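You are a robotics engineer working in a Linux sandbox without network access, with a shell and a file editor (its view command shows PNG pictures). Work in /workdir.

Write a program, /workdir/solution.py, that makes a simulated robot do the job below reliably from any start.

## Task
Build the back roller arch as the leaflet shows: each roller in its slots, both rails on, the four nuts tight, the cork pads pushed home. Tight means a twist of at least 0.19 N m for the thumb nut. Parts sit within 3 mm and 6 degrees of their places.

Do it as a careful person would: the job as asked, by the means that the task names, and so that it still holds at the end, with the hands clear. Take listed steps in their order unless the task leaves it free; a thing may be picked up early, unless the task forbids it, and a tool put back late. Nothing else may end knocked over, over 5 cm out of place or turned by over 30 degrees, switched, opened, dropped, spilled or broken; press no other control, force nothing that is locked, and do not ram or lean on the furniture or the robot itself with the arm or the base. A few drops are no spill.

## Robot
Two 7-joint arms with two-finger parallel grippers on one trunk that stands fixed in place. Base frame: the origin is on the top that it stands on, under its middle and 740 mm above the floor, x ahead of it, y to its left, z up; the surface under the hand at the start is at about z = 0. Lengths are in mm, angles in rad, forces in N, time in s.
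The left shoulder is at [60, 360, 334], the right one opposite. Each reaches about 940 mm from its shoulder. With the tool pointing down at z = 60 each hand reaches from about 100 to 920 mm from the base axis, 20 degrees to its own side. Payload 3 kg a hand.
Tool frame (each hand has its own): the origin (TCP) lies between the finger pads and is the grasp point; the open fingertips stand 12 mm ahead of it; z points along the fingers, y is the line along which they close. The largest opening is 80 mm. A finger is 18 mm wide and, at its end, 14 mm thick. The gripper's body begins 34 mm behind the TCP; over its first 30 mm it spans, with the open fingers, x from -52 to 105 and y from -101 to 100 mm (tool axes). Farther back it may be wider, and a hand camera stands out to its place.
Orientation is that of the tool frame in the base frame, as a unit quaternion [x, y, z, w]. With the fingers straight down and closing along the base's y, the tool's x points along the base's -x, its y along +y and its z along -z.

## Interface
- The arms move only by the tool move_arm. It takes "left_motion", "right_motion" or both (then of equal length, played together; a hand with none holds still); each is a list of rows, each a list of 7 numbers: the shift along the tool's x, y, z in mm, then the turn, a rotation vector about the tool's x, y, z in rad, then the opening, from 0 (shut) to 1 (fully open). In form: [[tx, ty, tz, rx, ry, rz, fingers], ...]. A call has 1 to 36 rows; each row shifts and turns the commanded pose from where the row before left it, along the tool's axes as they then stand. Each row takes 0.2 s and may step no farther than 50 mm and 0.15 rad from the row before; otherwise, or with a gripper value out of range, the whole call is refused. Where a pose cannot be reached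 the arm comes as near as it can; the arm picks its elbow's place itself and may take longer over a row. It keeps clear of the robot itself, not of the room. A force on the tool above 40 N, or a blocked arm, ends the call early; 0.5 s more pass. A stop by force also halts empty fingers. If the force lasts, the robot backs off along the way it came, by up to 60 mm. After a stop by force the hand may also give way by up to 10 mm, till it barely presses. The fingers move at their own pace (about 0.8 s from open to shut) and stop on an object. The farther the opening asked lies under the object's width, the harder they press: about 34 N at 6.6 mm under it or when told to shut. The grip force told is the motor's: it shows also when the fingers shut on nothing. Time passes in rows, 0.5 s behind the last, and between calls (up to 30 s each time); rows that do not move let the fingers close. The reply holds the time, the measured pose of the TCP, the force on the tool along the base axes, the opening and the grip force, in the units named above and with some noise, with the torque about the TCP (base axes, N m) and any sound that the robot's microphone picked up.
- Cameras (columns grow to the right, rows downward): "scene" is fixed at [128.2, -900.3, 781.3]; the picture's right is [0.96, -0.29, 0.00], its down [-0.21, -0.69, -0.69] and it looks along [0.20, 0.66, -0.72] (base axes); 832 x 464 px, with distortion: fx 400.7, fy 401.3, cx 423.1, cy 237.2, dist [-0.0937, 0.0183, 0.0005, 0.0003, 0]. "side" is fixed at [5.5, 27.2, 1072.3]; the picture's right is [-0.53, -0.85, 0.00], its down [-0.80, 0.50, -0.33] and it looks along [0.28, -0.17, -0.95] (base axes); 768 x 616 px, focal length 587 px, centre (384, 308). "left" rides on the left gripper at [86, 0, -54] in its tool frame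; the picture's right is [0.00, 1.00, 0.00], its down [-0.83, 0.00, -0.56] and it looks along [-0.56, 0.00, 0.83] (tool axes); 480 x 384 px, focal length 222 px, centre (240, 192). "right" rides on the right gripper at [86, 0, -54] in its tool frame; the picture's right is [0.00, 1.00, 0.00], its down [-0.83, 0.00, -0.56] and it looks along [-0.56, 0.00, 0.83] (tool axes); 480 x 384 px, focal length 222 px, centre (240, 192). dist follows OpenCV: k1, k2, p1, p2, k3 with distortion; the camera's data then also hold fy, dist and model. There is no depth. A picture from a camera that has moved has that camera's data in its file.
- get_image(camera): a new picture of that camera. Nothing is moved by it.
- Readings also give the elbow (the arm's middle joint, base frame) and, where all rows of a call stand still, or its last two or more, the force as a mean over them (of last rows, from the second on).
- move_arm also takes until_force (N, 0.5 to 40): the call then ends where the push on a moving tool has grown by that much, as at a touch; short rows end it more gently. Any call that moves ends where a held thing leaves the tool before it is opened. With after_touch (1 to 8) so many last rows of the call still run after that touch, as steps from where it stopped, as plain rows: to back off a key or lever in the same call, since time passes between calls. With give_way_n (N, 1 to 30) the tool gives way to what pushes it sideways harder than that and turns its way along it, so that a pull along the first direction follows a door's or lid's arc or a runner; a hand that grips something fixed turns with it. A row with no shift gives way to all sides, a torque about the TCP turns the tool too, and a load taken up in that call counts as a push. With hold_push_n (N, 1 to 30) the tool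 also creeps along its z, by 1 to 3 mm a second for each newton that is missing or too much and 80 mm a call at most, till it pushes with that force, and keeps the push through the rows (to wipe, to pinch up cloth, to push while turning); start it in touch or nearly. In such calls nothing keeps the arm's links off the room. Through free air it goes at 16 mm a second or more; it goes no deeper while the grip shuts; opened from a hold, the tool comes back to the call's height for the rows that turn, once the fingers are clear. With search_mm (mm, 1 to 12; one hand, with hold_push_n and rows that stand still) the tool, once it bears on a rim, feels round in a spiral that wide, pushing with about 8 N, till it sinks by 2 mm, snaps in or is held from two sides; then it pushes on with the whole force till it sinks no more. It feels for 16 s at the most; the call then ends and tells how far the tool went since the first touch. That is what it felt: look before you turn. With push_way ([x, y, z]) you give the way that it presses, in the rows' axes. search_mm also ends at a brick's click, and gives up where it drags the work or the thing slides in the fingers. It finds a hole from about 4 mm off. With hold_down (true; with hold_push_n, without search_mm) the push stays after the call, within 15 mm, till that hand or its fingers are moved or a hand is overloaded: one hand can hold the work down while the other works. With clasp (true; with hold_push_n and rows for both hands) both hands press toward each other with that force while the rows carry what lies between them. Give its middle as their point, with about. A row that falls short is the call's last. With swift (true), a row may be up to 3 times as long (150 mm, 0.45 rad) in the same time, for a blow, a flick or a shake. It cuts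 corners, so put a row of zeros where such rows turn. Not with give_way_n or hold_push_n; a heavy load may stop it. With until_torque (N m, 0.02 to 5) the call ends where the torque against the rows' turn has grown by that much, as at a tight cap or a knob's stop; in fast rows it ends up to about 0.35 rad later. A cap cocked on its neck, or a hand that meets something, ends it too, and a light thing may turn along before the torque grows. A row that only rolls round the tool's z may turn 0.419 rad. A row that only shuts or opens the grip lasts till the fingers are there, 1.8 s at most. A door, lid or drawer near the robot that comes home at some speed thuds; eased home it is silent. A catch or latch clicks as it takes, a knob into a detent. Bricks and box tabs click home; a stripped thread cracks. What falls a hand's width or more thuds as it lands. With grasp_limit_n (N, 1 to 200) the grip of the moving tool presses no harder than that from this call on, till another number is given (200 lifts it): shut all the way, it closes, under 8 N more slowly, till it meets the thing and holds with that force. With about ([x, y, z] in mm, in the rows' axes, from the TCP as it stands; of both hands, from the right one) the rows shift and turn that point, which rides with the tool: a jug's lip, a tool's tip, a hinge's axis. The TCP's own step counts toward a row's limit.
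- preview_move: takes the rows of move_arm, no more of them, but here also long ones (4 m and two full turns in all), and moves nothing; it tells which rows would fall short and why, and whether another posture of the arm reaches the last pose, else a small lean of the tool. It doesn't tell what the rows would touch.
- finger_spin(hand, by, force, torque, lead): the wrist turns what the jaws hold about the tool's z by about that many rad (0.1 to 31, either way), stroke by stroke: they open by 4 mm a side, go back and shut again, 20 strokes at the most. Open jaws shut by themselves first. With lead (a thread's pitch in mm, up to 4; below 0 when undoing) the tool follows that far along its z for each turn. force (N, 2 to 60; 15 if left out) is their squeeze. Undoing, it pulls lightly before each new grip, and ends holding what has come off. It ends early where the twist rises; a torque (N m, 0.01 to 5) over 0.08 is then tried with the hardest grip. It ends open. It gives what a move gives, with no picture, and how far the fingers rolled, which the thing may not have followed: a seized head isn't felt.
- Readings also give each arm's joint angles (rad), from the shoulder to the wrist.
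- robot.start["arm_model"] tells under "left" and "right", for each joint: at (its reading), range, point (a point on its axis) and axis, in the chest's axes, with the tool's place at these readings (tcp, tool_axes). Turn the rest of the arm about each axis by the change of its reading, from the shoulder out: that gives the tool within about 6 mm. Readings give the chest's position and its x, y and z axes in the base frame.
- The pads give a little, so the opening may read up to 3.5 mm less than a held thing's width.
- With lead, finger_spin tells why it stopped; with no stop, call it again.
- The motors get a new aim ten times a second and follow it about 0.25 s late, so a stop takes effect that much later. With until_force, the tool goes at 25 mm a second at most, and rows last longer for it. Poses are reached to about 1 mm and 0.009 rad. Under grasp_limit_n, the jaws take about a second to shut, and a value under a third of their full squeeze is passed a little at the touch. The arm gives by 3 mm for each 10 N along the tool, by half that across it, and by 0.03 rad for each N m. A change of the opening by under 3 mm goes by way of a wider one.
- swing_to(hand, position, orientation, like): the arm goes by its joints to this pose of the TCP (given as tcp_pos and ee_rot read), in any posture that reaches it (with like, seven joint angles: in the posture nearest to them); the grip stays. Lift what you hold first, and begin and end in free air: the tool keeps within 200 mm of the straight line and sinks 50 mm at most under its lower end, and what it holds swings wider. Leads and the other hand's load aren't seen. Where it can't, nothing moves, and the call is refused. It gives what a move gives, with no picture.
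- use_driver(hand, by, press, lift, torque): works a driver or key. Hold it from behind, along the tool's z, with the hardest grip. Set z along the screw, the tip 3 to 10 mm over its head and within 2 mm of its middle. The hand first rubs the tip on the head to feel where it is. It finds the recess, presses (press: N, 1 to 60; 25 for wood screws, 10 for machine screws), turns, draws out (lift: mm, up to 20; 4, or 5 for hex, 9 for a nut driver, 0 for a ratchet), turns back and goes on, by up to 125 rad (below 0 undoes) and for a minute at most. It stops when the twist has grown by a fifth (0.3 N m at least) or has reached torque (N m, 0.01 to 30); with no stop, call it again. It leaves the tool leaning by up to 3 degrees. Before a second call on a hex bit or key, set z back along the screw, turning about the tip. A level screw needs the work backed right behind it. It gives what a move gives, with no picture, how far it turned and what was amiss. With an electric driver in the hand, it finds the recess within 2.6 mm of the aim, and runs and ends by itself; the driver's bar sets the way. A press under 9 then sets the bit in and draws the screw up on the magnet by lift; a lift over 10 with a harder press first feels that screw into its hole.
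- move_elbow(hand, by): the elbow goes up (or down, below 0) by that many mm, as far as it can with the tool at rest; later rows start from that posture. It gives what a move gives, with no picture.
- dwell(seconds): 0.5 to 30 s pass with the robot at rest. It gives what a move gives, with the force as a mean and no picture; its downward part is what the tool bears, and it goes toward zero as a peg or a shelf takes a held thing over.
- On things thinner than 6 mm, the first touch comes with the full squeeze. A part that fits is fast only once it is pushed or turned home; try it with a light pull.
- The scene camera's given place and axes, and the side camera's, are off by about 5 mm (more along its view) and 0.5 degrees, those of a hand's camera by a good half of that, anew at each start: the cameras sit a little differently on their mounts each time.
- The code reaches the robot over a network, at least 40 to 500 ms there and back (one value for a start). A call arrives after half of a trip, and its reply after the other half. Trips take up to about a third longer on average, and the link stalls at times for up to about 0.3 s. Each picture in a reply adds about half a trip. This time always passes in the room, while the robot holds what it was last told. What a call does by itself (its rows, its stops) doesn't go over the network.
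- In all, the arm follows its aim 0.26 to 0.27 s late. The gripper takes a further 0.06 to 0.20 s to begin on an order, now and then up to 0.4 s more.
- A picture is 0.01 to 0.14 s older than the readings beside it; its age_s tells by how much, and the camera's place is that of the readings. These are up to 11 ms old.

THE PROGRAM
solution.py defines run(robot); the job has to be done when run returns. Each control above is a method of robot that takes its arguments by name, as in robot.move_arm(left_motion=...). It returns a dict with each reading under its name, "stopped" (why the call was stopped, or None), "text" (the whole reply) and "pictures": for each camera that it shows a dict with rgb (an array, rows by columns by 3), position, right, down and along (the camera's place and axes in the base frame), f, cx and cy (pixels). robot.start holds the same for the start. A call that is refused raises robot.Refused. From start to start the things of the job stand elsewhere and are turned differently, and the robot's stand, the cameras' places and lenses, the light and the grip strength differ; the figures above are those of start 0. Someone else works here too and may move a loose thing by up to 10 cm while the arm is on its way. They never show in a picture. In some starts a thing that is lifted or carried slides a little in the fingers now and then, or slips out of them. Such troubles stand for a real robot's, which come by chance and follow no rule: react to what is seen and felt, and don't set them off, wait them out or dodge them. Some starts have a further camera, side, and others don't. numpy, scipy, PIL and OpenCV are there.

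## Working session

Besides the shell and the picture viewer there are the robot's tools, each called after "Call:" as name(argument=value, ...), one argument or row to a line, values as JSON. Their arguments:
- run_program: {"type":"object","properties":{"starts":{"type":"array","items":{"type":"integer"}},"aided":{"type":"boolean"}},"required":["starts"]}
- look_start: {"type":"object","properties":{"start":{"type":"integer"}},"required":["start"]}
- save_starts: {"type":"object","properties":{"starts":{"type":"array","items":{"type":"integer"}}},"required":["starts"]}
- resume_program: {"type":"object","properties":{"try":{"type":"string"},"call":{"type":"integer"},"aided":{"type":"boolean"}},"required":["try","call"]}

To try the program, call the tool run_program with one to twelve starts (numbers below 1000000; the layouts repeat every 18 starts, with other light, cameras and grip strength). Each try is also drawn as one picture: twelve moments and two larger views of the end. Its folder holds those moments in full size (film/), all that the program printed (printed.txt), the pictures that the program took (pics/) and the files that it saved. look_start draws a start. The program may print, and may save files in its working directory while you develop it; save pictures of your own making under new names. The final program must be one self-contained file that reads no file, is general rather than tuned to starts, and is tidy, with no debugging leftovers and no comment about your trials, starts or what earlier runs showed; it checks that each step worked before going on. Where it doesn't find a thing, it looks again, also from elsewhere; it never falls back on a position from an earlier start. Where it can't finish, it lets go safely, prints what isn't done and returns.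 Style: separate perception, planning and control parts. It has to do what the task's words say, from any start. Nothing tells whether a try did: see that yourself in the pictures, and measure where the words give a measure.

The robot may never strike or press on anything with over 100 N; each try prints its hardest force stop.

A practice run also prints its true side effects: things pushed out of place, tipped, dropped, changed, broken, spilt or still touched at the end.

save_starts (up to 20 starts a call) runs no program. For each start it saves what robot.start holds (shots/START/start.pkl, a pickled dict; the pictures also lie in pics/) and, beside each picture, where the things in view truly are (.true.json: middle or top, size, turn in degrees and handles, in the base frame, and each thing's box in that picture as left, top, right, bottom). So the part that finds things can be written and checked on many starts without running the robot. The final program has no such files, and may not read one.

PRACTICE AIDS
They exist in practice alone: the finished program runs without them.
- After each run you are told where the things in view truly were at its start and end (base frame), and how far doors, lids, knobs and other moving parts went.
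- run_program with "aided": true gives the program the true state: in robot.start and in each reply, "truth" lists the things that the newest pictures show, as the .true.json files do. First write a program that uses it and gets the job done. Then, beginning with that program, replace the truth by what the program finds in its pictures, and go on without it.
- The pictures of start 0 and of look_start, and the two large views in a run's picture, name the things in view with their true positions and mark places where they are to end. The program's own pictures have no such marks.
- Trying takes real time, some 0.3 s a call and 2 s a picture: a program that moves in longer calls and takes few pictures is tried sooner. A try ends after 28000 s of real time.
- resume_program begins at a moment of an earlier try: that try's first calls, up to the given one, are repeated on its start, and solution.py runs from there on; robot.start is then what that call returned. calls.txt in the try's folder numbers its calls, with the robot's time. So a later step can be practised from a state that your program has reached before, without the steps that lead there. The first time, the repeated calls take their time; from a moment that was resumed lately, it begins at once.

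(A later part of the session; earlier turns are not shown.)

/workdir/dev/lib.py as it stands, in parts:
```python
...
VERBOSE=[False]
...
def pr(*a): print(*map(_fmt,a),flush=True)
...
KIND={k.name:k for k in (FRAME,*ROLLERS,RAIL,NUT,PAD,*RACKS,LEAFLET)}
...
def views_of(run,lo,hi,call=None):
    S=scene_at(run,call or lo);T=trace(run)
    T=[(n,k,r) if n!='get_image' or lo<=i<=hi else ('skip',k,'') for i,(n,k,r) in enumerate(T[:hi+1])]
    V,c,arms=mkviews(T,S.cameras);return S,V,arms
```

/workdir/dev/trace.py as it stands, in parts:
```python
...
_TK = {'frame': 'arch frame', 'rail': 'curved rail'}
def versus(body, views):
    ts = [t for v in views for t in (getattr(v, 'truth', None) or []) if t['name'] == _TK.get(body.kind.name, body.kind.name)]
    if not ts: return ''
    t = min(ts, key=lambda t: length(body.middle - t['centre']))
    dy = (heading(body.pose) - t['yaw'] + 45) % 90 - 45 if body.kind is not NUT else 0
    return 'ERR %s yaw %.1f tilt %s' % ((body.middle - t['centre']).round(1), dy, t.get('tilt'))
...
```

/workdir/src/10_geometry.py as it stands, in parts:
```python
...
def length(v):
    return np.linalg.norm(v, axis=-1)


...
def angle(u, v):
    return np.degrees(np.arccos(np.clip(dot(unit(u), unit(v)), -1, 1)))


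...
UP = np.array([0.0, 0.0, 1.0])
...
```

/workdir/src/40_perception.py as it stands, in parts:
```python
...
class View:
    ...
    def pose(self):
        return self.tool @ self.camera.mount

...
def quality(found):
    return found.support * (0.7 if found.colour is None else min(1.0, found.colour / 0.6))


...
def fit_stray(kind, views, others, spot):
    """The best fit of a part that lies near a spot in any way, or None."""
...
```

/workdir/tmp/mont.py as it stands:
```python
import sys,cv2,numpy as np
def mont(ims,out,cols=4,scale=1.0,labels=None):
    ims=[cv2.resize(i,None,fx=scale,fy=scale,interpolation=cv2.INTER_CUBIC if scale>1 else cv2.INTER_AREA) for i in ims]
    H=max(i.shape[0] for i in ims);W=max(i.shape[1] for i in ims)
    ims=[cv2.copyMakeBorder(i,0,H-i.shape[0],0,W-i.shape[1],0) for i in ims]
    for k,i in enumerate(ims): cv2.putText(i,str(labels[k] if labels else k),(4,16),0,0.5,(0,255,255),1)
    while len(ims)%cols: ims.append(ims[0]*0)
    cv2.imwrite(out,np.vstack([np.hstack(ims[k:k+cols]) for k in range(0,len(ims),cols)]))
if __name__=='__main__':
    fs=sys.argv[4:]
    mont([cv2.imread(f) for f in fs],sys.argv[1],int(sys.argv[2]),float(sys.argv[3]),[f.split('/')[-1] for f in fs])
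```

View /workdir/tmp/m.png

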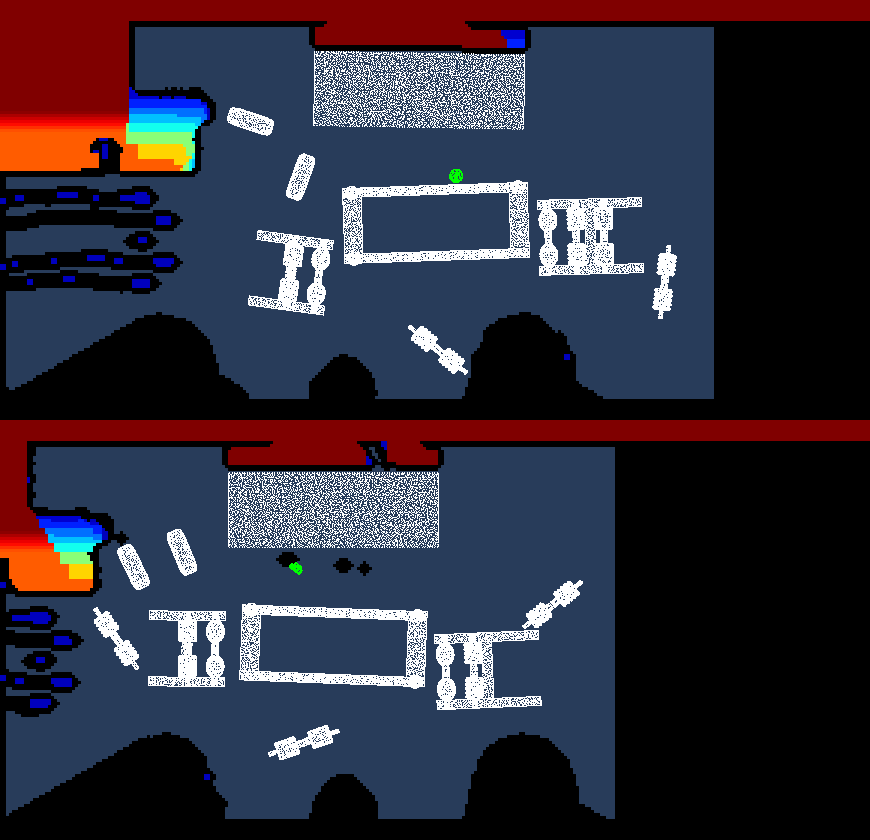

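```bash
cd /workdir && sed -n '/^class Sweep/,$p' src/40_perception.py
```

```text
class Sweep:
    """Level maps of an area at any height, each pieced together from what several views show there.

    Where a view shows one of the others it tells nothing, unless that is among those beneath and lower than the map.
    """

    def __init__(self, views, area, others, cell=CELL, beneath=()):
        self.origin, self.cell, self.layers = np.array(area[0], float), cell, {}
        self.size = np.maximum((np.array(area[1]) - self.origin) / cell, 1).astype(int)
        self.xs, self.ys = (np.float32(start + cell * np.arange(count)) for start, count in zip(self.origin, self.size))
        self.views = [(view, view.cover([body for body in others if body not in beneath])) for view in views]
        self.stacked = bool(beneath)
        if self.stacked:
            self.views = [(view, np.where(cover < 0, view.cover(beneath), np.float32(1e4))) for view, cover in self.views]

    def warps(self, colour, z):
        """For each view: the map of a colour, the map of the hidden heights, and each cell's depth in the view."""
        for view, cover in self.views:
            maps = cv2.warpPerspective(cv2.merge([view.colours[colour], cover]),
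                                       view.from_plane((*self.origin, z), self.cell), self.size[::-1],
                                       flags=cv2.INTER_LINEAR | cv2.WARP_INVERSE_MAP, borderValue=(0, 1e4))
            a, b, c, d = np.float32(inverse(view.pose)[2])
            yield maps[..., 0], maps[..., 1], (a * self.xs + c * z + d)[:, None] + b * self.ys

    def layer(self, colour, z):
        """How surely each cell shows the colour in all views that see it."""
        if (colour, z) not in self.layers:
            total, weights = 0, 0
            for shown, cover, depth in self.warps(colour, z):
                weight = ((cover < z * self.stacked) & (depth > 30)) * (200 / np.maximum(depth, 200)) ** 3
                total, weights = total + weight * shown, weights + weight
            self.layers[colour, z] = np.float32((total + 0.004) / (weights + 0.01)) ** 2
        return self.layers[colour, z]

    def guesses(self, kind, rest, count, rises=(0,)):
        """The poses at which the thing's top and its surroundings best match the maps, with their scores.

        There are so many at most for each of the rises, by which the thing may lie higher than its rest.
        """
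        points, weights = template(kind, rest.pose)
        levels, border = np.round(points[:, 2] / LAYER), int(length(points[:, :2]).max() / self.cell) + 1
        layers = {level: np.dstack([np.pad(self.layer(kind.colour, level * LAYER + rise), border) for rise in rises])
                  for level in set(levels)}
        best = np.full((*self.size, len(rises)), -1, np.float32)
        best_yaw = np.zeros_like(best)
        for yaw in np.arange(-rest.span / 2, rest.span / 2, min(10, np.degrees(2 * self.cell / kind.radius))):
            cells = np.round(apply(turn(z=yaw), points)[:, :2] / self.cell).astype(int) + border
            score = np.zeros_like(best)
            for (i, j), level, weight in zip(cells, levels, weights):
                cv2.scaleAdd(layers[level][i:i + self.size[0], j:j + self.size[1]], weight, score, score)
            best_yaw[score > best], best = yaw, np.maximum(best, score)
        peaks = np.argwhere((best == ndimage.maximum_filter(best, (13, 13, 1))) & (best > 0.12))
        peaks = sorted(map(tuple, peaks), key=lambda peak: -best[peak])
        return [(best[i, j, k], shift(self.xs[i], self.ys[j], rise) @ turn(z=best_yaw[i, j, k]) @ rest.pose)
                for k, rise in enumerate(rises) for i, j, _ in [peak for peak in peaks if peak[2] == k][:count]]


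def template(kind, rest):
    """Points on the top of a lying thing, with positive weights, and just beside it, with negative ones."""
    points = apply(rest, kind.cloud)
    origin = points[:, :2].min(0) - 4.5 * kind.spacing
    cells = ((points[:, :2] - origin) / kind.spacing).astype(int)
    heights = np.full(cells.max(0) + 5, -1.0)
    np.maximum.at(heights, tuple(cells.T), points[:, 2])
    filled = ndimage.binary_closing(heights >= 0)
    nearest = ndimage.distance_transform_edt(heights < 0, return_distances=False, return_indices=True)
    away = ndimage.distance_transform_edt(~filled)
    groups = []
    for region in (ndimage.binary_erosion(filled), (away > 1.1) & (away < 2.3)):
        group = np.c_[origin + (np.argwhere(region) + 0.5) * kind.spacing, heights[tuple(nearest)][region]]
        groups.append(spread_out(group[group[:, 2] < 130], 50))
    return np.vstack(groups), np.repeat([1 / len(groups[0]), -1 / len(groups[1])], list(map(len, groups)))


def overlap(a, b):
    """Whether two bodies would take up the same room."""
    if length(a.middle - b.middle) > a.kind.radius + b.kind.radius:
        return False
    return np.mean(b.gaps(apply(a.pose, a.kind.skin.points[::5])) < -1) > 0.04


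def nearest_views(views, point, count=5):
    """The nearest views that have the point well in the picture."""
    showing = [view for view in views if angle(view.pose[:3, 2], point - view.eye) < 55]
    return sorted(showing, key=lambda view: length(point - view.eye))[:count]


def quality(found):
    return found.support * (0.7 if found.colour is None else min(1.0, found.colour / 0.6))


def fit_lying(kind, guess, views, others):
    """Fits a thing that lies on the table. A roller may lie in a rack, and its ridges can be taken for each other."""
    if kind not in ROLLERS:
        return fit(kind, guess, views, others)
    found = max((fit(kind, shift(z=z) @ guess, views, others, LEVEL) for z in (0, RACK_RISE)), key=quality)
    rise = found.body.pose[2, 3] - guess[2, 3]
    settled = shift(z=min((-rise, RACK_RISE - rise), key=abs) if rise < RACK_RISE + 4 else 0) @ found.body.pose
    slips = (0, -RIDGE_PITCH, RIDGE_PITCH) if kind is RIDGED else (0,)
    return max((fit(kind, settled @ shift(x), views, others) for x in slips), key=quality)


def search(kind, views, others, count, area):
    """The upright things of a kind that the views show in an area, apart from those known, the surest first."""
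    fits = []
    for score, guess in Sweep(views, area, others).guesses(kind, kind.rest, count + 4):
        found = fit_lying(kind, guess, nearest_views(views, guess[:3, 3]), others)
        note('   cand', found.body, 'score', score, 'sup', found.support, 'col', found.colour, 'spr', found.spread)  # dev
        fits.append((score + 2 * quality(found), found))
    accepted = []
    for merit, found in sorted(fits, key=lambda pair: -pair[0]):
        if (merit > 1.1 and found.colour and quality(found) > SURE and found.spread < 2
                and not any(overlap(found.body, other) for other in [*others, *accepted])):
            accepted.append(found.body)
            found.body.merit = quality(found), found  # dev
    return accepted


def is_borne(body, others, slack):
    """Whether a body lies on the table or on one of the others."""
    points = apply(body.pose, body.kind.sparse)
    return points[:, 2].min() < slack or any(
        length(body.middle - other.middle) < body.kind.radius + other.kind.radius and other.gaps(points).min() < slack
        for other in others)


def stray_guesses(kind, views, others, area, step, count):
    """For each way up, scored poses in which a fallen part may lie, the best first.

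    It may lie on the table or on other things, level or aslant; heights are tried at this step.
    """
    sweep = Sweep(views, area, others, np.clip(kind.radius / 12, CELL, 2 * CELL),
                  [other for other in others if other.kind.colour != kind.colour])
    slopes = np.arange(0, min(70, 0.75 * kind.radius) if kind is not NUT else 1, step) / kind.radius
    for roll in kind.rolls:
        guesses = []
        for tilt in both_ways(*np.degrees(np.arcsin(slopes))):
            rest = Rest(kind.lying(turn(y=tilt) @ turn(x=roll)), 360 if roll % 180 else kind.rest.span)
            guesses += sweep.guesses(kind, rest, count, range(0, 90, step))
        yield sorted([(score, guess) for score, guess in guesses if is_borne(Body(kind, guess), others, step)],
                     key=lambda pair: -pair[0])


def fit_stray(kind, views, others, spot):
    """The best fit of a part that lies near a spot in any way, or None."""
    def is_possible(found):
        return (found.colour and found.body.cloud[:, 2].min() > -4 and is_borne(found.body, others, 5)
                and not any(overlap(found.body, other) for other in others))

    def best_fits(guesses, reach):
        fits = [fit(kind, guess, views, others, ANYHOW, reach=reach) for guess in guesses]
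        return sorted(filter(is_possible, fits), key=lambda found: -found.support * found.colour)

    starts = []
    for roll, guesses in zip(kind.rolls, stray_guesses(kind, views, others, area_around(spot, 40 + kind.radius / 2), 12, 1)):
        yaws = range(0, 360, 45 if kind is NUT else 180) if roll % 180 and kind is not RAIL else (0,)
        for _, guess in guesses[:max(2, 8 // len(yaws))]:
            middle = Body(kind, guess).middle
            starts += [shift(*middle) @ turn(z=yaw) @ shift(*-middle) @ guess for yaw in yaws]
    about = shift(*kind.middle)
    nudges = [about @ turn(x=roll) @ inverse(about) for roll in ((0,) if kind in ROLLERS else both_ways(0, 25))]
    nudges += [shift(x) for x in both_ways(RIDGE_PITCH) if kind is not NUT]
    fits = best_fits([kind.levelled(found.body.pose) @ nudge for found in best_fits(starts, 9)[:4] for nudge in nudges], 6)
    for found in fits[:4]: note('   cand', found.body, 'sup', found.support, 'col', found.colour, 'spr', found.spread)  # dev
    if not fits:
        return None
    place = fits[0].body.pose = kind.levelled(fits[0].body.pose)
    if length(apply(kind.settled(place), kind.corners) - apply(place, kind.corners)).max() < 3:
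        return fit(kind, kind.settled(place), views, others)
    return fits[0]


# ======================================================================================
# Perception: the whole scene
# ======================================================================================

def broad(cells, width):
    """Those of the marked cells that lie in patches at least so many cells wide."""
    return ndimage.binary_opening(cells, np.ones((width, width)))


class Room:
    """The table top and whatever stands on it that has no model: a map of heights, carved by the views.

    Beyond the table's far edge there is taken to be a wall, from which a sill may jut out.
    """
    CELL, TALL, SILL = 6.0, 700.0, 28.0

    def __init__(self, views, bodies):
        sweep = Sweep(views, WHOLE_TABLE, bodies, self.CELL)
        x, y = np.meshgrid(sweep.xs, sweep.ys, indexing='ij')
        self.grid, ground = np.dstack([x, y]), sweep.layer('table', 0)
        taken = np.zeros(ground.shape, bool)
        for body in bodies:
            taken[self.cells(body.cloud)] = True
        taken = ndimage.binary_dilation(taken, iterations=2)
        labels = ndimage.label(broad(ground > 0.5, 5))[0]
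        sizes = np.bincount(labels[labels > 0], minlength=1)
        table = sizes[labels] > sizes.max() / 5
        nearest, farthest = x.min(0, where=table, initial=1e4), x.max(0, where=table, initial=0)
        self.beyond = x > np.percentile(farthest[farthest > farthest.max() - 70], 20)
        self.on_table = ((x > np.percentile(nearest, 20) + 20) & ~self.beyond
                         & (y > np.median(y.min(1, where=table, initial=0)) + 20))
        strange = ((ground < 0.08) | ((ground < 0.25) & (x > 500))) & self.on_table & ~taken
        bulky = broad(ndimage.binary_closing(broad(strange, 3), iterations=3) | strange, 5)
        self.heights = np.maximum(self.carve(sweep, bulky, table), 15 * broad(strange, 2))
        self.heights[self.beyond] = self.TALL
        self.bare = ndimage.binary_erosion(((ground > 0.4) | taken) & self.on_table, iterations=2)

    def cells(self, points):
        cells = np.round((points[..., :2] - self.grid[0, 0]) / self.CELL).astype(int)
        return tuple(np.moveaxis(np.clip(cells, 0, np.array(self.grid.shape[:2]) - 1), -1, 0))

    def carve(self, sweep, standing, table):
        """Each cell's column rises until a view sees the table or a known thing through it."""
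        heights = np.zeros(standing.shape)
        for z in (20, 40, 60, 80, 100, 130, 170):
            heights[standing] = z
            for (view, _), (shown, cover, depth) in zip(sweep.views, sweep.warps('table', z)):
                below = view.eye[:2] + (self.grid - view.eye[:2]) * view.eye[2] / max(view.eye[2] - z, 1)
                through = (depth > 30) & (cover < min(z, 90)) & ((cover > 0) | (shown > 0.9) & table[self.cells(below)])
                standing = standing & ~broad(through, 3)
        heights[standing] = np.clip(lid(self.grid[standing, 0]), 200, self.TALL)
        return ndimage.grey_closing(heights, 7) * (heights > 0)

    def explain(self, body):
        """Takes a body that was found later off the map."""
        taken = np.zeros(self.heights.shape, bool)
        taken[self.cells(body.cloud)] = True
        self.heights[ndimage.binary_dilation(taken, iterations=3) & (self.heights < 70)] = 0
        vars(self).pop('cloud', None)

    def is_on_table(self, points):
        return self.on_table[self.cells(points)].all()

    def is_free(self, points):
        return not self.heights[self.cells(points)].any()

    def is_bare(self, points):
        return self.bare[self.cells(points)].all()

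    @cached_property
    def cloud(self):
        beside = ndimage.minimum_filter(self.heights, 3)
        low = (self.heights > 0) & (self.heights < self.TALL)
        points = [np.c_[self.grid[low], self.heights[low]]]
        for z in (*range(6, 130, 8), *range(130, int(self.TALL), 20)):
            faces = (beside < z) & (z < self.heights)
            jutting = self.grid[faces & self.beyond & (z > 90)] - (self.SILL, 0)
            points += [np.c_[wall, np.full(len(wall), z)] for wall in (self.grid[faces], jutting)]
        return np.vstack(points)


def lid(x):
    """How high anything is taken to stand at most, so far ahead of the robot."""
    return np.interp(x, (440, 660, 680), (100, 400, 900))


def unseen_room():
    """The lid as a cloud of points, to keep above until the table has been seen."""
    grid = np.mgrid[-100:900:20, -1100:900:20].reshape(2, -1).T
    return np.c_[grid, lid(grid[:, 0])]


class Scene:
    """What is known of the table and of the things on it."""
    COUNTS = {LEAFLET: 1, RAIL: 2, BALL: 2, SMOOTH: 2, RACKS[0]: 1, RACKS[1]: 1, PAD: 2, RIDGED: 3, NUT: 4}

    def __init__(self):
        self.cameras = {side: Camera() for side in SIDES}
        self.bodies, self.lost, self.false_traces, self.frame, self.room = [], [], [], None, None

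    def others(self, *bodies):
        return [body for body in self.bodies if body not in bodies]

    def loose(self, kind):
        return [body for body in self.bodies if body.kind is kind and body.seat is None]

    def free_seats(self, kind):
        return [seat for seat in STEPS[kind] if not any(body.seat is seat for body in self.bodies)]

    def next_kind(self):
        """The kind of part that the leaflet has next; None once all are built in."""
        return next((kind for kind in STEPS if self.free_seats(kind)), None)

    def missing(self, kind):
        return self.COUNTS[kind] - sum(body.kind is kind for body in self.bodies)

    def clouds(self, *without):
        return [self.room.cloud if self.room else unseen_room()] + [body.cloud for body in self.others(*without)]

    def move_frame(self, place):
        self.frame.pose = place
        for body in self.bodies:
            if body.seat is not None:
                body.pose = place @ body.seat

    def spot_frame(self, views):
        """Finds the frame roughly, by its colour alone; True if it is there."""
        for score, guess in Sweep(views, WHOLE_TABLE, []).guesses(FRAME, FRAME.rest, 1):
            if score > 0.4:
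                self.frame = Body(FRAME, guess)
                self.bodies = [self.frame]
                return True
        return False

    def add(self, body):
        self.bodies.append(body)
        self.room.explain(body)

    def add_upright(self, kind, views, area=WHOLE_TABLE):
        """Adds the missing things of a kind that stand on the table the right way up."""
        for body in search(kind, views, self.bodies, self.missing(kind), area):
            if self.missing(kind) and self.room.is_on_table(body.middle):
                note('found', body, body.merit[0], body.merit[1].spread, versus(body, views))  # dev
                self.add(body)

    def traces(self, kind, views, area):
        """A few points at which a missing part may lie, the likeliest first."""
        ranked, spots = [], []
        for score, guess in itertools.chain(*stray_guesses(kind, views, self.bodies, area, 24, 6)):
            spot = Body(kind, guess).middle
            if self.room.is_on_table(spot):
                ranked.append((score - 0.25 * sum(length(spot - old) < 50 for old in self.false_traces), spot))
        for score, spot in sorted(ranked, key=lambda pair: -pair[0]):
            if score > 0.1 and all(length((spot - other)[:2]) > 40 + kind.radius / 2 for other in spots):
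                if len(spots) < 2: note('  trace', kind.name, spot, score)  # dev
                spots.append(spot)
        return spots[:2]

    def add_stray(self, kind, views, spot):
        """Adds a part that lies near a spot in any way; False if there is none."""
        found = fit_stray(kind, views, self.bodies, spot)
        if found: note('stray', found.body, 'tilt', angle(found.body.pose[:3, 2], UP), 'q%.2f' % quality(found), 's%.1f' % found.spread, versus(found.body, views))  # dev
        if found and quality(found) > SURE and found.spread < 2:
            self.add(found.body)
            return True
        self.false_traces.append(spot)
        return False

    def map_all(self, views):
        """Finds the table, the things on it, and what is left over then.

        It searches twice, since the things found first explain what hides the others.
        """
        self.room = Room(views, self.bodies)
        for kind in filter(self.missing, 2 * list(self.COUNTS)):
            self.add_upright(kind, views)
        self.room = Room(views, self.bodies)

    def lose(self, body):
        """Notes that a body has to be searched for around its last place."""
        if body in self.bodies:
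            note('lost', body)  # dev
            self.bodies.remove(body)
            self.lost.append(body)

    def notice_gaps(self, view, *without):
        """Loses the things in whose place the view shows the bare table."""
        for body in self.others(self.frame, *without):
            if body.seat is None and body.kind is not LEAFLET and length(body.middle - view.eye) < 400:
                if (colour_share(body, 'table', [view], self.others(body)) or 0) > 0.6:
                    self.lose(body)

    def remeasure(self, body, views, leeway=ON_TABLE, about=None, nudges=()):
        """Corrects a body's pose; False if the views don't show it there. Nudges are twists to further guesses."""
        found = fit(body.kind, body.pose, views, self.others(body), leeway, about, reach=7)
        if nudges and quality(found) < 0.6:
            guesses = [about @ twisted(nudge) @ inverse(about) @ body.pose for nudge in nudges]
            nudged = max((fit(body.kind, guess, views, self.others(body), leeway, about, reach=7) for guess in guesses),
                         key=quality)
            note('  nudged', quality(found), quality(nudged))  # dev
            found = nudged if quality(nudged) > max(quality(found), SURE) + 0.08 and nudged.spread < 3 else found
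        note('  fit', found.body, 'moved', difference(body.pose, found.body.pose), 'sup', found.support, 'col', found.colour, 'spr', found.spread, versus(found.body, views))  # dev
        as_expected = np.all(np.less(difference(body.pose, found.body.pose), (2.5, 2.5)))
        if quality(found) < (LIKELY if as_expected else SURE):
            return False
        body.pose = found.body.pose
        self.move_frame(self.frame.pose)
        return True

    def find_frame_again(self, views):
        """Finds the frame near its last place, with all that is built into it; True if it is there."""
        old, standing = self.frame.pose, [body for body in self.others(self.frame) if body.seat is None]
        built_in = [apply(body.seat, piece) for body in self.others(self.frame, *standing) for piece in body.kind.pieces]
        whole = Kind('arch', 'any part', FRAME.pieces + built_in)
        sweep = Sweep(views, area_around(old[:3, 3], 380), [])
        guesses = [guess @ turn(z=yaw + 180 * (difference(old, guess)[1] > 90))
                   for _, guess in sweep.guesses(whole, whole.rest, 3) for yaw in (0, -4, 4)]
        found = max((fit(whole, guess, views, standing, reach=9) for guess in [old, *guesses]), key=quality)
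        note('  frame again', found.body, found.support, found.colour)  # dev
        if quality(found) > SURE:
            self.move_frame(found.body.pose)
        return self.remeasure(self.frame, views)
```

```bash
cd /workdir && cat src/20_parts.py; sed -n 1,60p src/30_robot.py
```

```text
# ======================================================================================
# Models: the things of the job
# ======================================================================================

Rest = namedtuple('Rest', 'pose span')


class Kind(Shape):
    """One sort of thing, with x along its length and z upwards.

    Its span is the range of headings that need to be told apart, its rolls are the turns about x after a fall.
    """

    def __init__(self, name, colour, pieces, rest=np.eye(4), span=180, rolls=(0,), spin_axis=None, spacing=3.0):
        super().__init__(pieces, spacing)
        self.name, self.colour, self.rest, self.rolls, self.spin_axis = name, colour, Rest(rest, span), rolls, spin_axis
        self.middle = (self.corners.min(0) + self.corners.max(0)) / 2
        self.radius = length(self.corners - self.middle).max()

    def lying(self, place):
        """The pose with the same rotation in which the thing touches the table, its middle over the origin."""
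        return shift(*-apply(place, self.middle)[:2], -apply(place, self.corners)[:, 2].min()) @ place

    def levelled(self, place):
        """The same pose; a round thing is spun so that one of its other axes lies level."""
        if self.spin_axis is None:
            return place
        axis = place[:3, self.spin_axis]
        across = unit(np.cross(UP + (1e-6, 0, 0), axis))
        return pose(place[:3, 3], np.roll([axis, across, np.cross(axis, across)], self.spin_axis, axis=0).T)

    def settled(self, place):
        """The nearest pose in which the thing lies on the bare table."""
        place = self.levelled(place)
        roll = min(both_ways(*self.rolls), key=lambda roll: angle(turn(x=roll)[2, :3], place[2, :3]))
        return shift(*apply(place, self.middle)[:2]) @ turn(z=heading(place)) @ self.lying(turn(x=roll))


class Body:
    """A thing where it is believed to be. Once it is built in, its seat is its pose on the frame."""

    def __init__(self, kind, place):
        self.kind, self.pose, self.seat = kind, place, None

    @property
    def middle(self):
        return apply(self.pose, self.kind.middle)

    @property
    def cloud(self):
        return apply(self.pose, self.kind.cloud)

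    @property
    def has_fallen(self):
        """Whether it lies otherwise than upright on the table."""
        return self.kind not in ROLLERS and (self.pose[2, 2] < 0.99 or self.pose[2, 3] > 2)

    def gaps(self, points):
        return self.kind.gaps(apply(inverse(self.pose), points))

    def hides(self, points, eye, grown=-0.1):
        local = inverse(self.pose)
        return self.kind.hides(apply(local, points), apply(local, eye), grown)


SLOT_PITCH, ARCH_END, PLATE_END_TOP, BAR_TOP, STUD_TOP = 40, 145, 30, 26, 50
STUD_X, STUD_Y, PEG_X, RAIL_THICKNESS, NUT_HEIGHT = 166, 66, 167, 7, 15
RIDGE_PITCH, RACK_RISE = 8.42, 6


def arch(x):
    """How high the arch rises over its flat ends."""
    return 45 * max(0.0, 1 - (x / ARCH_END) ** 2)


def frame_pieces():
    def top(x):
        return PLATE_END_TOP - 0.3 + arch(x)

    plate, foot, slot = (57, 75), 2.3, 4.4
    quarter = [box((ARCH_END, 185), plate, (foot, top(185))),
               lathe([(29, 3), (STUD_TOP - 1.5, 3), (STUD_TOP, 2)], 16) + (STUD_X, STUD_Y, 0),
               lathe([(25, 3.5), (36, 3.5), (37, 2.5)], 16) + (PEG_X, 26, 0)]
    for a, b in ((k * SLOT_PITCH + slot, (k + 1) * SLOT_PITCH - slot) for k in range(4)):
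        outline = [(a, foot), (a, top(a) - 3), (a + 1.7, top(a + 1.7))]
        if b < ARCH_END:
            outline += [((a + b) / 2, top((a + b) / 2)), (b - 1.7, top(b - 1.7)), (b, top(b) - 3), (b, foot)]
        else:
            outline += [(ARCH_END, top(ARCH_END)), (ARCH_END, foot)]
        quarter.append(prism(outline, plate))
    slots = [box((x - slot, x + slot), plate, (foot, top(x) - 10.7)) for x in SLOT_PITCH * np.arange(-3, 4)]
    bar = box((148, 184.6), (-57, 57), (4.3, BAR_TOP))
    return mirrored(mirrored(quarter, 0) + slots, 1) + mirrored([bar], 0)


def rail_pieces():
    xs = np.linspace(0, ARCH_END, 11)
    half = [prism([(x, arch(x) + z) for x in pair for z in (0, RAIL_THICKNESS)], (-9, 9))
            for pair in zip(xs, xs[1:])]
    end = box((ARCH_END, 185), (-9, 9), (0, RAIL_THICKNESS))
    return mirrored(half + [end, hole(RAIL_THICKNESS) + (STUD_X, 0, 0)], 0)


def hole(depth):
    """A plug that barely stands out of two faces and so gives the rims of a screw hole as edges."""
    return lathe([(-0.05, 3.3), (depth + 0.05, 3.3)], 16)


def roller_pieces(drum_profiles):
    profiles = drum_profiles + [[(50, 4), (73, 4), (74, 3)], [(-1, 7), (20, 7)]]
    return mirrored([lathe(profile)[:, [2, 0, 1]] for profile in profiles], 0)


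def pad_pieces():
    angles = np.linspace(0, np.pi, 13)
    across, high = np.sign(np.cos(angles)) * np.abs(np.cos(angles)) ** 0.6, np.abs(np.sin(angles)) ** 0.6
    corners = []
    for x, half_width, top in ((29, 17.1, 28.3), (40, 15.5, 27.7), (44, 12.8, 25.2), (45.8, 10.4, 21)):
        section = list(zip(half_width * across, 14.4 + (top - 14.4) * high)) + [(half_width, 0), (-half_width, 0)]
        corners += [(side * x, y, z) for y, z in section for side in (1, -1)]
    return [np.array(corners)]


def rack_pieces(slots):
    middles = (np.arange(slots) - (slots - 1) / 2) * 56
    cuts = [middles[0] - 20, *(middles[:, None] + (-5.5, 5.5)).ravel(), middles[-1] + 20]
    bar = [box(cuts[i:i + 2], (57, 75), (0, 20 if i % 2 else 30)) for i in range(len(cuts) - 1)]
    return mirrored(bar, 1) + [box((-10, 10), (-57, 57), (0, 5))]


def roller_kind(name, colour, drum_profiles):
    return Kind(name, colour, roller_pieces(drum_profiles), rest=shift(z=18), spin_axis=0)


FRAME = Kind('frame', 'wood', frame_pieces())
RIDGED = roller_kind('ridged roller', 'wood', [[(x - 4.21, 14.8), (x - 0.7, 18), (x + 0.7, 18), (x + 4.21, 14.8)]
                                               for x in 35 + RIDGE_PITCH * np.arange(-2, 3)])
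BALL = roller_kind('ball roller', 'teal', [[(35 + 22.9 * np.cos(a), 18.1 * np.sin(a))
                                            for a in np.linspace(0.2, np.pi - 0.2, 14)]])
SMOOTH = roller_kind('smooth roller', 'walnut', [[(14, 16), (16, 18.1), (54, 18.1), (56, 16)]])
ROLLERS = (RIDGED, BALL, SMOOTH)
RAIL = Kind('rail', 'walnut', rail_pieces(), rolls=(0, 90, 180))
NUT = Kind('thumb nut', 'brass', [lathe([(5.3, 12.9), (13.5, 12.9), (NUT_HEIGHT, 12)], 32),
                                  lathe([(0, 8), (6, 8)], 16), hole(NUT_HEIGHT)],
           span=1, rolls=(0, 45, 90, 180), spin_axis=2)
PAD = Kind('cork pad', 'wood', pad_pieces(), rolls=(0, 90, 180))
RACKS = (Kind('long rack', 'wood', rack_pieces(4)), Kind('short rack', 'wood', rack_pieces(3)))
LEAFLET = Kind('leaflet', 'paper', [apply(shift(z=5) @ turn(y=30), box((0, 2), (-210, 210), (0, 294)))],
               span=120, spacing=5.0)


AXLE_HEIGHTS = {0: 68.0, 40: 64.6, 80: 54.3, 120: 37.2}


def roller_seats(*xs):
    return [shift(x, 0, AXLE_HEIGHTS[abs(x)]) @ turn(z=90) for x in xs]


# The leaflet's steps in their order: the kind of part, and its poses on the frame.
STEPS = {RIDGED: roller_seats(0, -80, 80), BALL: roller_seats(-40, 40), SMOOTH: roller_seats(-120, 120),
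         RAIL: [shift(0, y, PLATE_END_TOP) for y in (-STUD_Y, STUD_Y)],
         NUT: [shift(x, y, PLATE_END_TOP + RAIL_THICKNESS) for x in (-STUD_X, STUD_X) for y in (-STUD_Y, STUD_Y)],
         PAD: [shift(x, 0, BAR_TOP) @ turn(z=90) for x in (-PEG_X, PEG_X)]}


# ======================================================================================
# Models: the robot
# ======================================================================================

SIDES = ('left', 'right')
OTHER = {'left': 'right', 'right': 'left'}
FINGERTIP, WIDEST, BASE_RADIUS = 12.3, 80.0, 97.0
CAMERA_MOUNT = pose((86, 0, -53.7), [[0, -0.8274, -0.5616], [1, 0, 0], [0, -0.5616, 0.8274]])
POLE = np.array([(0, 0, 15, 52), (0, 0, 60, 45), (35, 0, 90, 32), (65, 0, 90, 28), (-50, 0, 90, 35)]
                + [(22 - 0.18 * z, 0, z, 24) for z in range(125, 1000, 35)], float)
# The robot keeps its hands out of a collar round each arm's foot.
COLLAR = lathe([(z, 101.5) for z in range(32, 141, 6)] + [(140, r) for r in (94, 86, 78, 70)], 120) + (60, 360, 0)


@lru_cache(maxsize=None)
def hand_shape(opening, with_camera=True):
    """The gripper in the tool frame: two fingers, palm, camera bracket, camera and wrist."""
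    inner = opening / 2
    finger = np.vstack([box((-9, 9), (inner, inner + 14), (FINGERTIP,)),
                        box((-10.5, 10.5), (inner, inner + 28), (-24, -34))])
    palm = np.vstack([box((-x, x), (-y, y), zs) for x, y, zs in (
        (18, 60, (-34,)), (13, 94, (-34,)), (15, 99, (-38,)), (18, 102, (-44,)), (20, 103, (-60, -120)),
        (32, 40, (-90, -120)))])
    camera = [box((-52.5, 0), (-15, 15), (-43, -85)),
              np.vstack([prism([(0, -36), (50, -36), (84, -58), (84, -100), (0, -100)], (-20, 20)),
                         prism([(74, -36), (97, -50), (109, -66), (109, -76), (92, -100)], (-12, 12))])]
    return Shape(mirrored([finger], 1) + [palm] + (camera if with_camera else []))


class Arm:
    """Kinematics and bulk of one arm, in the joint angles that the robot reads."""
    UPPER, OFFSET, FORE, WRIST, HAND = 316.0, 82.5, 384.0, 88.0, 207.0
    ZERO = np.array([0, 0, 0, 0, 0, np.pi, np.pi])
    LINKS = [(0, 0, 0), (0, 0, -90), (0, UPPER, 90), (OFFSET, 0, 90), (-OFFSET, FORE, -90), (0, 0, 90),
             (WRIST, HAND, 90)]
    # Balls (x, y, z, radius) that fill the base, from the shoulder, and each link, in its own frame.
    BASE = [(0, 0, -320, 76), (-40, 35, -320, 58), (-40, -35, -320, 58), (-85, 45, -320, 58), (-85, -45, -320, 58),
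            (0, 0, -270, 70), (0, 0, -215, 62), (0, 0, -170, 60)]
    BALLS = [[(0, -75, 0, 58), (0, -30, 0, 60), (0, -25, -70, 55), (0, 0, -120, 60)],
             [(0, 0, 30, 58), (0, 0, 75, 58), (0, -70, 25, 55), (0, -120, 0, 58), (0, -170, 0, 58)],
             [(0, 0, -100, 58), (20, 10, -55, 55), (80, 60, 0, 54), (80, 20, 0, 54)],
             [(0, 0, 20, 54), (0, 0, 60, 54), (-65, 55, 10, 55), (-82, 100, 0, 56)],
             [(0, 0, -240, 55), (0, 15, -200, 50), (0, 55, -160, 38), (0, 78, -115, 32), (0, 85, -70, 34),
              (0, 80, 0, 50), (0, 35, 0, 50)],
             [(0, 0, 5, 50), (45, 10, 0, 46), (88, 35, 0, 48), (88, -10, 0, 48)],
             [(0, 0, -175, 46), (0, 0, -135, 46), (0, -60, -125, 30)]]
    HAND_BALLS = [(0, y, z, 32) for y in (-75, -25, 25, 75) for z in (-55, -95)] + [
        (45, 0, -70, 25), (86, 0, -60, 28), (0, 25, -10, 25), (0, -25, -10, 25)]

    def __init__(self, model, chest):
        self.shoulder = np.round(chest) + model['point'][0]
        self.low, self.high = np.array(model['range'], float).T
        mirror = np.sign(model['axis'][0][2])
        self.sign = np.array([mirror, 1, mirror, -1, mirror, -1, mirror])
        self.base = np.array(self.BASE, float) + (*self.shoulder, 0)
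        balls = self.BALLS + [self.HAND_BALLS]
        self.part_of_ball = np.repeat(np.arange(8), [len(some) for some in balls])
        self.local_balls = np.vstack(balls).astype(float)
        for link in range(7):
```

```bash
cd /workdir && for d in runs/0*; do [ -f $d/log.txt ] || continue; grep -q "FORCED" $d/log.txt && continue; n=$(grep -c "PLAN" $d/log.txt); echo -n "$(basename $d | sed 's/_start/:/')($n) "; grep -B1 "SETBACK.*slipped" $d/log.txt | grep lost | sed -E 's/.*lost //; s/ roller//; s/thumb //; s/cork //; s/\.[0-9]//g; s/\|.*//' | tr '\n' ';'; echo; done | awk 'NF>1{print} NF==1{n++} END{print n" without"}'; du -sh runs; df -h . | tail -1
```

```text
015:45(12) ball<294 63 60;rail<298 -158 141;
015:52(12) ball<302 -408 73;rail<510 -599 50;rail<266 -192 51;
021:65(15) ridged<325 -16 55;
022:76(21) nut<488 -171 233;
026:78(19) rail<194 -274 38;
026:81(19) nut<418 -434 50;
026:82(24) ridged<347 29 159;smooth<302 128 71;nut<416 -375 44;
026:91(25) smooth<417 -546 189;nut<158 -289 49;
026:94(18) nut<218 -203 134;
58 without
3.0G	runs
/dev/vda        252G  4.6G   77G   6% /
```

```bash
cd /workdir && for d in runs/0*; do [ -f $d/log.txt ] || continue; grep -q "FORCED" $d/log.txt && continue; n=$(grep -c "PLAN" $d/log.txt); s=$(grep -c -i "slipped" $d/log.txt);  echo -n "$(basename $d | sed 's/_start/:/')($n,$s) "; done; echo; grep -B2 "SETBACK.*slipped" runs/02[0-6]*/log.txt | grep -v FORCED | grep -c lost
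```

```text
004:0(0,0) 005:0(0,0) 006:0(0,0) 007:0(0,0) 008:0(0,0) 009:1(0,0) 009:11(0,0) 010:18(0,0) 010:20(0,0) 010:21(0,0) 010:22(0,0) 010:23(0,0) 010:24(0,0) 010:25(0,0) 010:26(0,0) 011:27(0,0) 011:28(0,0) 011:30(0,0) 011:31(0,0) 011:32(0,0) 011:33(0,0) 011:34(0,0) 011:35(0,0) 012:0(0,0) 013:0(0,0) 014:0(0,0) 014:18(0,0) 015:40(13,0) 015:45(12,2) 015:50(13,0) 015:52(12,3) 016:40(0,0) 017:50(0,0) 018:50(0,0) 019:50(0,0) 020:54(2,0) 020:57(3,0) 020:60(2,0) 020:65(2,0) 021:54(16,0) 021:57(23,0) 021:60(24,0) 021:65(15,1) 022:72(7,0) 022:73(24,0) 022:74(18,0) 022:76(21,1) 022:77(21,0) 022:79(21,0) 022:80(20,0) 022:83(21,0) 023:1(0,0) 024:1(0,0) 025:1(0,0) 026:78(19,1) 026:81(19,1) 026:82(24,3) 026:84(18,0) 026:85(20,0) 026:86(17,0) 026:87(18,0) 026:88(16,0) 026:89(18,0) 026:90(17,0) 026:91(25,2) 026:94(18,1) 027:100(4,0) 
10
```

```bash
cd /workdir && sed -n 73,110p dev/lib.py; cat dev/t47.py dev/t51.py; grep -n "SURE\|LIKELY" src/40_perception.py | head -3; sed -n '/^def fit(/,/^def calibrate/p' src/40_perception.py
```

```text
def scene_at(run,call):
    f=open(glob.glob(f'/workdir/runs/{run}/scenes.pkl')[0],'rb');room=Room.__new__(Room);vars(room).update(pickle.load(f));last=None
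    while True:
        try: x=pickle.load(f)
        except Exception: break
        if x[0]<=call or last is None: last=x
    S=Scene();S.room=room;vars(room).setdefault('beyond',room.grid[...,0]>735)
    for n,p,s in last[1]:
        b=Body(KIND[n],p);S.bodies.append(b)
        if s is not None: b.seat=[q for q in STEPS[b.kind] if np.allclose(q,s)][0]
    S.frame=S.bodies[0]
    for s,(m,t) in last[2].items(): S.cameras[s].mount,S.cameras[s].tints=m,list(t)
    return S
def armsof(T):
    st=T[0][2];return {s:Arm(st['arm_model'][s],st['chest position']) for s in SIDES}
def state_at(T,call):
    last=T[0][2]
    for n,k,r in T[:call+1]:
        if isinstance(r,dict) and 'left_tcp_pos' in r: last=r
    return last
def views_of(run,lo,hi,call=None):
    S=scene_at(run,call or lo);T=trace(run)
    T=[(n,k,r) if n!='get_image' or lo<=i<=hi else ('skip',k,'') for i,(n,k,r) in enumerate(T[:hi+1])]
    V,c,arms=mkviews(T,S.cameras);return S,V,arms
from lib import *
VERBOSE[0]=True
for run,lo,hi,c in (('026_start82',526,531,525),('026_start91',783,793,790),('026_start94',639,645,638),('026_start81',535,548,540),('026_start81',505,510,504)):
    S,V,a=views_of(run,lo,hi,c)
    ts=[t for v in V for t in v.truth or [] if t['name']=='thumb nut']
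    t=max(ts,key=lambda t:(t.get('tilt',0)>20,-length(np.array(t['centre'])-V[0].eye)));c=np.array(t['centre'])
    S.bodies=[b for b in S.bodies if b.kind is not NUT or b.seat is not None or min(length(b.middle-u['centre']) for u in ts if u.get('tilt',0)<20 or len(ts)<=len(V))<3]
    pr(run,c,t['tilt'],len(V));t0=time.time()
    sp=S.traces(NUT,V,area_around(c,215));t1=time.time()
    S.add_stray(NUT,V,sp[0]);pr('time',t1-t0,time.time()-t1)
from lib import *
# coverage: is there a first move for a part dropped near its own place or on the way to the frame?
import collections
res=[];T0=time.time();rng=np.random.default_rng(int(sys.argv[1]))
while time.time()-T0<float(sys.argv[2]):
    i=int(rng.integers(18));kind=[RIDGED,SMOOTH,BALL,NUT,NUT,PAD,RAIL][rng.integers(7)];roll=int(rng.choice(kind.rolls))
    S,arms=loadscene(i);F={s:[] for s in SIDES}
    for k in STEPS:
        L=S.loose(k);rng.shuffle(L)
        for b,seat in list(zip(L,STEPS[k]))[:len(L)-(k is kind)]: b.seat=seat
        if k is kind: break
    S.move_frame(S.frame.pose);b=S.loose(kind)[0];P=PartPlanner(S,arms,F,b);p0=b.pose;goal=(S.frame.pose@S.free_seats(kind)[0])[:2,3]
    for _ in range(500):
        far=rng.random()<0.5
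        xy=p0[:2,3]+(goal-p0[:2,3])*rng.random()*far+rng.normal(0,(70 if far else 20)*(2 if kind in ROLLERS else 1),2)
        b.pose=shift(*xy)@turn(z=heading(p0)+rng.normal(0,60 if far or kind is NUT else 6)+180*rng.integers(2))@kind.lying(turn(x=roll))
        inside=np.all(np.abs(apply(inverse(S.frame.pose),b.middle)[:2])<(185,75));leaf=S.loose(LEAFLET)[0];q=apply(inverse(leaf.pose),b.cloud)
        if P.room_around(b.pose)>2 and S.room.is_on_table(b.cloud) and S.room.is_free(b.cloud) and not inside and not ((q[:,0]>0)&(abs(q[:,1])<210)).any(): break
    t0=time.time();p=plan_move(S,arms,F,kind);dt=time.time()-t0
    res.append((kind.name,type(p).__name__,dt))
    if not p:
        tag='%s_%d_%s%d'%(sys.argv[1],len(res),kind.name[-3:],roll);cv2.imwrite('../tmp/n%s.png'%tag,topview(S,0.33,[b.cloud])[:,90:])
        pickle.dump((i,[(x.kind.name,x.pose,x.seat) for x in S.bodies],kind.name),open('../tmp/n%s.pkl'%tag,'wb'))
for k in sorted({r[:2] for r in res}): ts=[r[2] for r in res if r[:2]==k];print(k,len(ts),'%.0f/%.0fs'%(np.mean(ts),max(ts)),end='; ')
257:SURE, LIKELY = 0.35, 0.22
375:        if (merit > 1.1 and found.colour and quality(found) > SURE and found.spread < 2
598:        if found and quality(found) > SURE and found.spread < 2:
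def fit(kind, guess, views, others, leeway=ON_TABLE, about=None, reach=5.0):
    """Moves a thing from a guess until its edges lie on those in the pictures.

    The leeway counts in the axes of the pose given as about, or else in the base's, about the thing's middle.
    The support is the share of its edges that were found, for the direction of movement where that is least;
    the spread is how far its farthest point could be off, in mm.
    """
    body, so_far = Body(kind, guess), np.zeros(6)
    about = pose(body.middle) if about is None else about
    for count, span in enumerate(np.geomspace(reach, 1.5, 4).tolist() + [1.5]):
        if count in (0, 2):
            shown = [(view, some) for view in views for some in [outline(body, view, others)] if len(some) > 4]
        if not shown:
            return Fit(Body(kind, guess), 0.0, None, np.inf)
        match = Match(*map(np.concatenate, zip(*[match_edges(body, view, some, span) for view, some in shown])))
        rows = twist_rows(match, about)
        step = robust_step(rows, match.offsets, match.weights, span, so_far, leeway)
        so_far += step
        body.pose = about @ twisted(so_far) @ inverse(about) @ guess
    found = np.minimum(1, 3 * match.weights) * np.exp(-((match.offsets - rows @ step) / 0.7) ** 2)
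    per_mm = np.repeat([1, 180 / np.pi / kind.radius], 3)
    rows, free = rows * per_mm, np.array(leeway) > 1
    sure, expected = (rows.T * found) @ rows, rows.T @ rows
    support = (sure.diagonal()[free] + 0.3) / (expected.diagonal()[free] + 0.3)
    sure += np.diag(np.square(per_mm / leeway))
    if kind.spin_axis is not None:
        spin = np.r_[0, 0, 0, body.pose[:3, kind.spin_axis] @ about[:3, :3]]
        sure += 100 * np.outer(spin, spin)
    colour = colour_share(body, kind.colour, views, others)
    return Fit(body, support.min(), colour, np.linalg.eigvalsh(sure)[0] ** -0.5)


def calibrate(frame, views, others):
```

```bash
cd /workdir/dev && cat > t52.py <<'E'
from lib import *
# offline stray fits: t52.py kind run:call ...
K=KIND[sys.argv[1]]
for a in sys.argv[2:]:
    run,c=a.split(':');c=int(c)
    lines=[l for l in open(glob.glob(f'../runs/{run}/log.txt')[0]) if ' trace ' in l and int(l.split()[1][1:])<=c]
    last=int(lines[-1].split()[1][1:]);spots=[np.array(l.split('[')[1].split(']')[0].split(),float) for l in lines if int(l.split()[1][1:])==last]
    S,V,arms=views_of(run,last-6,c,c+1)
    ts=[t for v in V for t in v.truth or [] if t['name']==_TK.get(K.name,K.name)]
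    t=max(ts,key=lambda t:t.get('tilt',0))
    S.bodies=[b for b in S.bodies if b.kind is not K or b.seat is not None or any(length(b.middle-u['centre'])<3 and u.get('tilt',0)<3 for u in ts)]
    VERBOSE[0]=bool(os.environ.get('V'));t0=time.time()
    f=fit_stray(K,V[-5:],S.bodies,spots[0])
    pr(a,spots[0].round(),t['centre'],len(V),f and (f.body,'tilt',angle(f.body.pose[:3,2],UP),'q',quality(f),f.support,f.colour,versus(f.body,V)),time.time()-t0)
E
sed -i 's/^from lib import \*/from lib import *\nimport os\nfrom lib import _TK/' t52.py; python3 t52.py rail 028_start110:90 028_start110:168 028_start110:254 028_start110:398 028_start102:115 028_start102:186
```

```text
028_start110:90 [421.  -6.  50.] [420.00 27.00 28.00] 5 [rail<413.9 26.8 11.8|-90.3 3.4 3.6> tilt 4.91 q 0.30 0.35 0.52 ERR [-7.7 -1.7  9.7] yaw 4.7 tilt 21] 5.49
028_start110:168 [420.  48.  26.] [420.00 27.00 28.00] 6 [rail<440.9 181.6 62.5|-101.6 -3.8 -2.5> tilt 175.41 q 0.21 0.27 0.45 ERR [ 19.5 153.1   8.6] yaw -6.6 tilt 21] 5.00
028_start110:254 [426. 114.  33.] [420.00 27.00 28.00] 6 [rail<391.7 18.4 30.4|88.3 -0.1 0.1> tilt 0.09 q 0.72 0.72 0.99 ERR [-0.3  0.3  0.4] yaw 0.3 tilt 0] 5.03
028_start110:398 [390. -18.  97.] [420.00 27.00 28.00] 6 [rail<428.6 26.0 3.1|84.9 -0.2 -20.7> tilt 20.67 q 0.74 0.74 0.75 ERR [-0.5 -0.3 -0.6] yaw -0.1 tilt 21] 5.27
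028_start102:115 [ 400. -217.    9.] [391.00 -168.00 24.00] 5 [rail<421.5 -214.7 36.9|98.0 6.6 61.6> tilt 118.22 q 0.14 0.14 0.79 ERR [  8.1 -51.2   0.6] yaw 7.0 tilt 131] 5.71
028_start102:186 [ 390. -204.   56.] [391.00 -168.00 24.00] 6 [rail<423.8 -137.5 31.8|78.6 -4.3 67.2> tilt 112.75 q 0.20 0.20 0.81 ERR [ 9.5 36.  -2.3] yaw -12.4 tilt 131] 5.76
```

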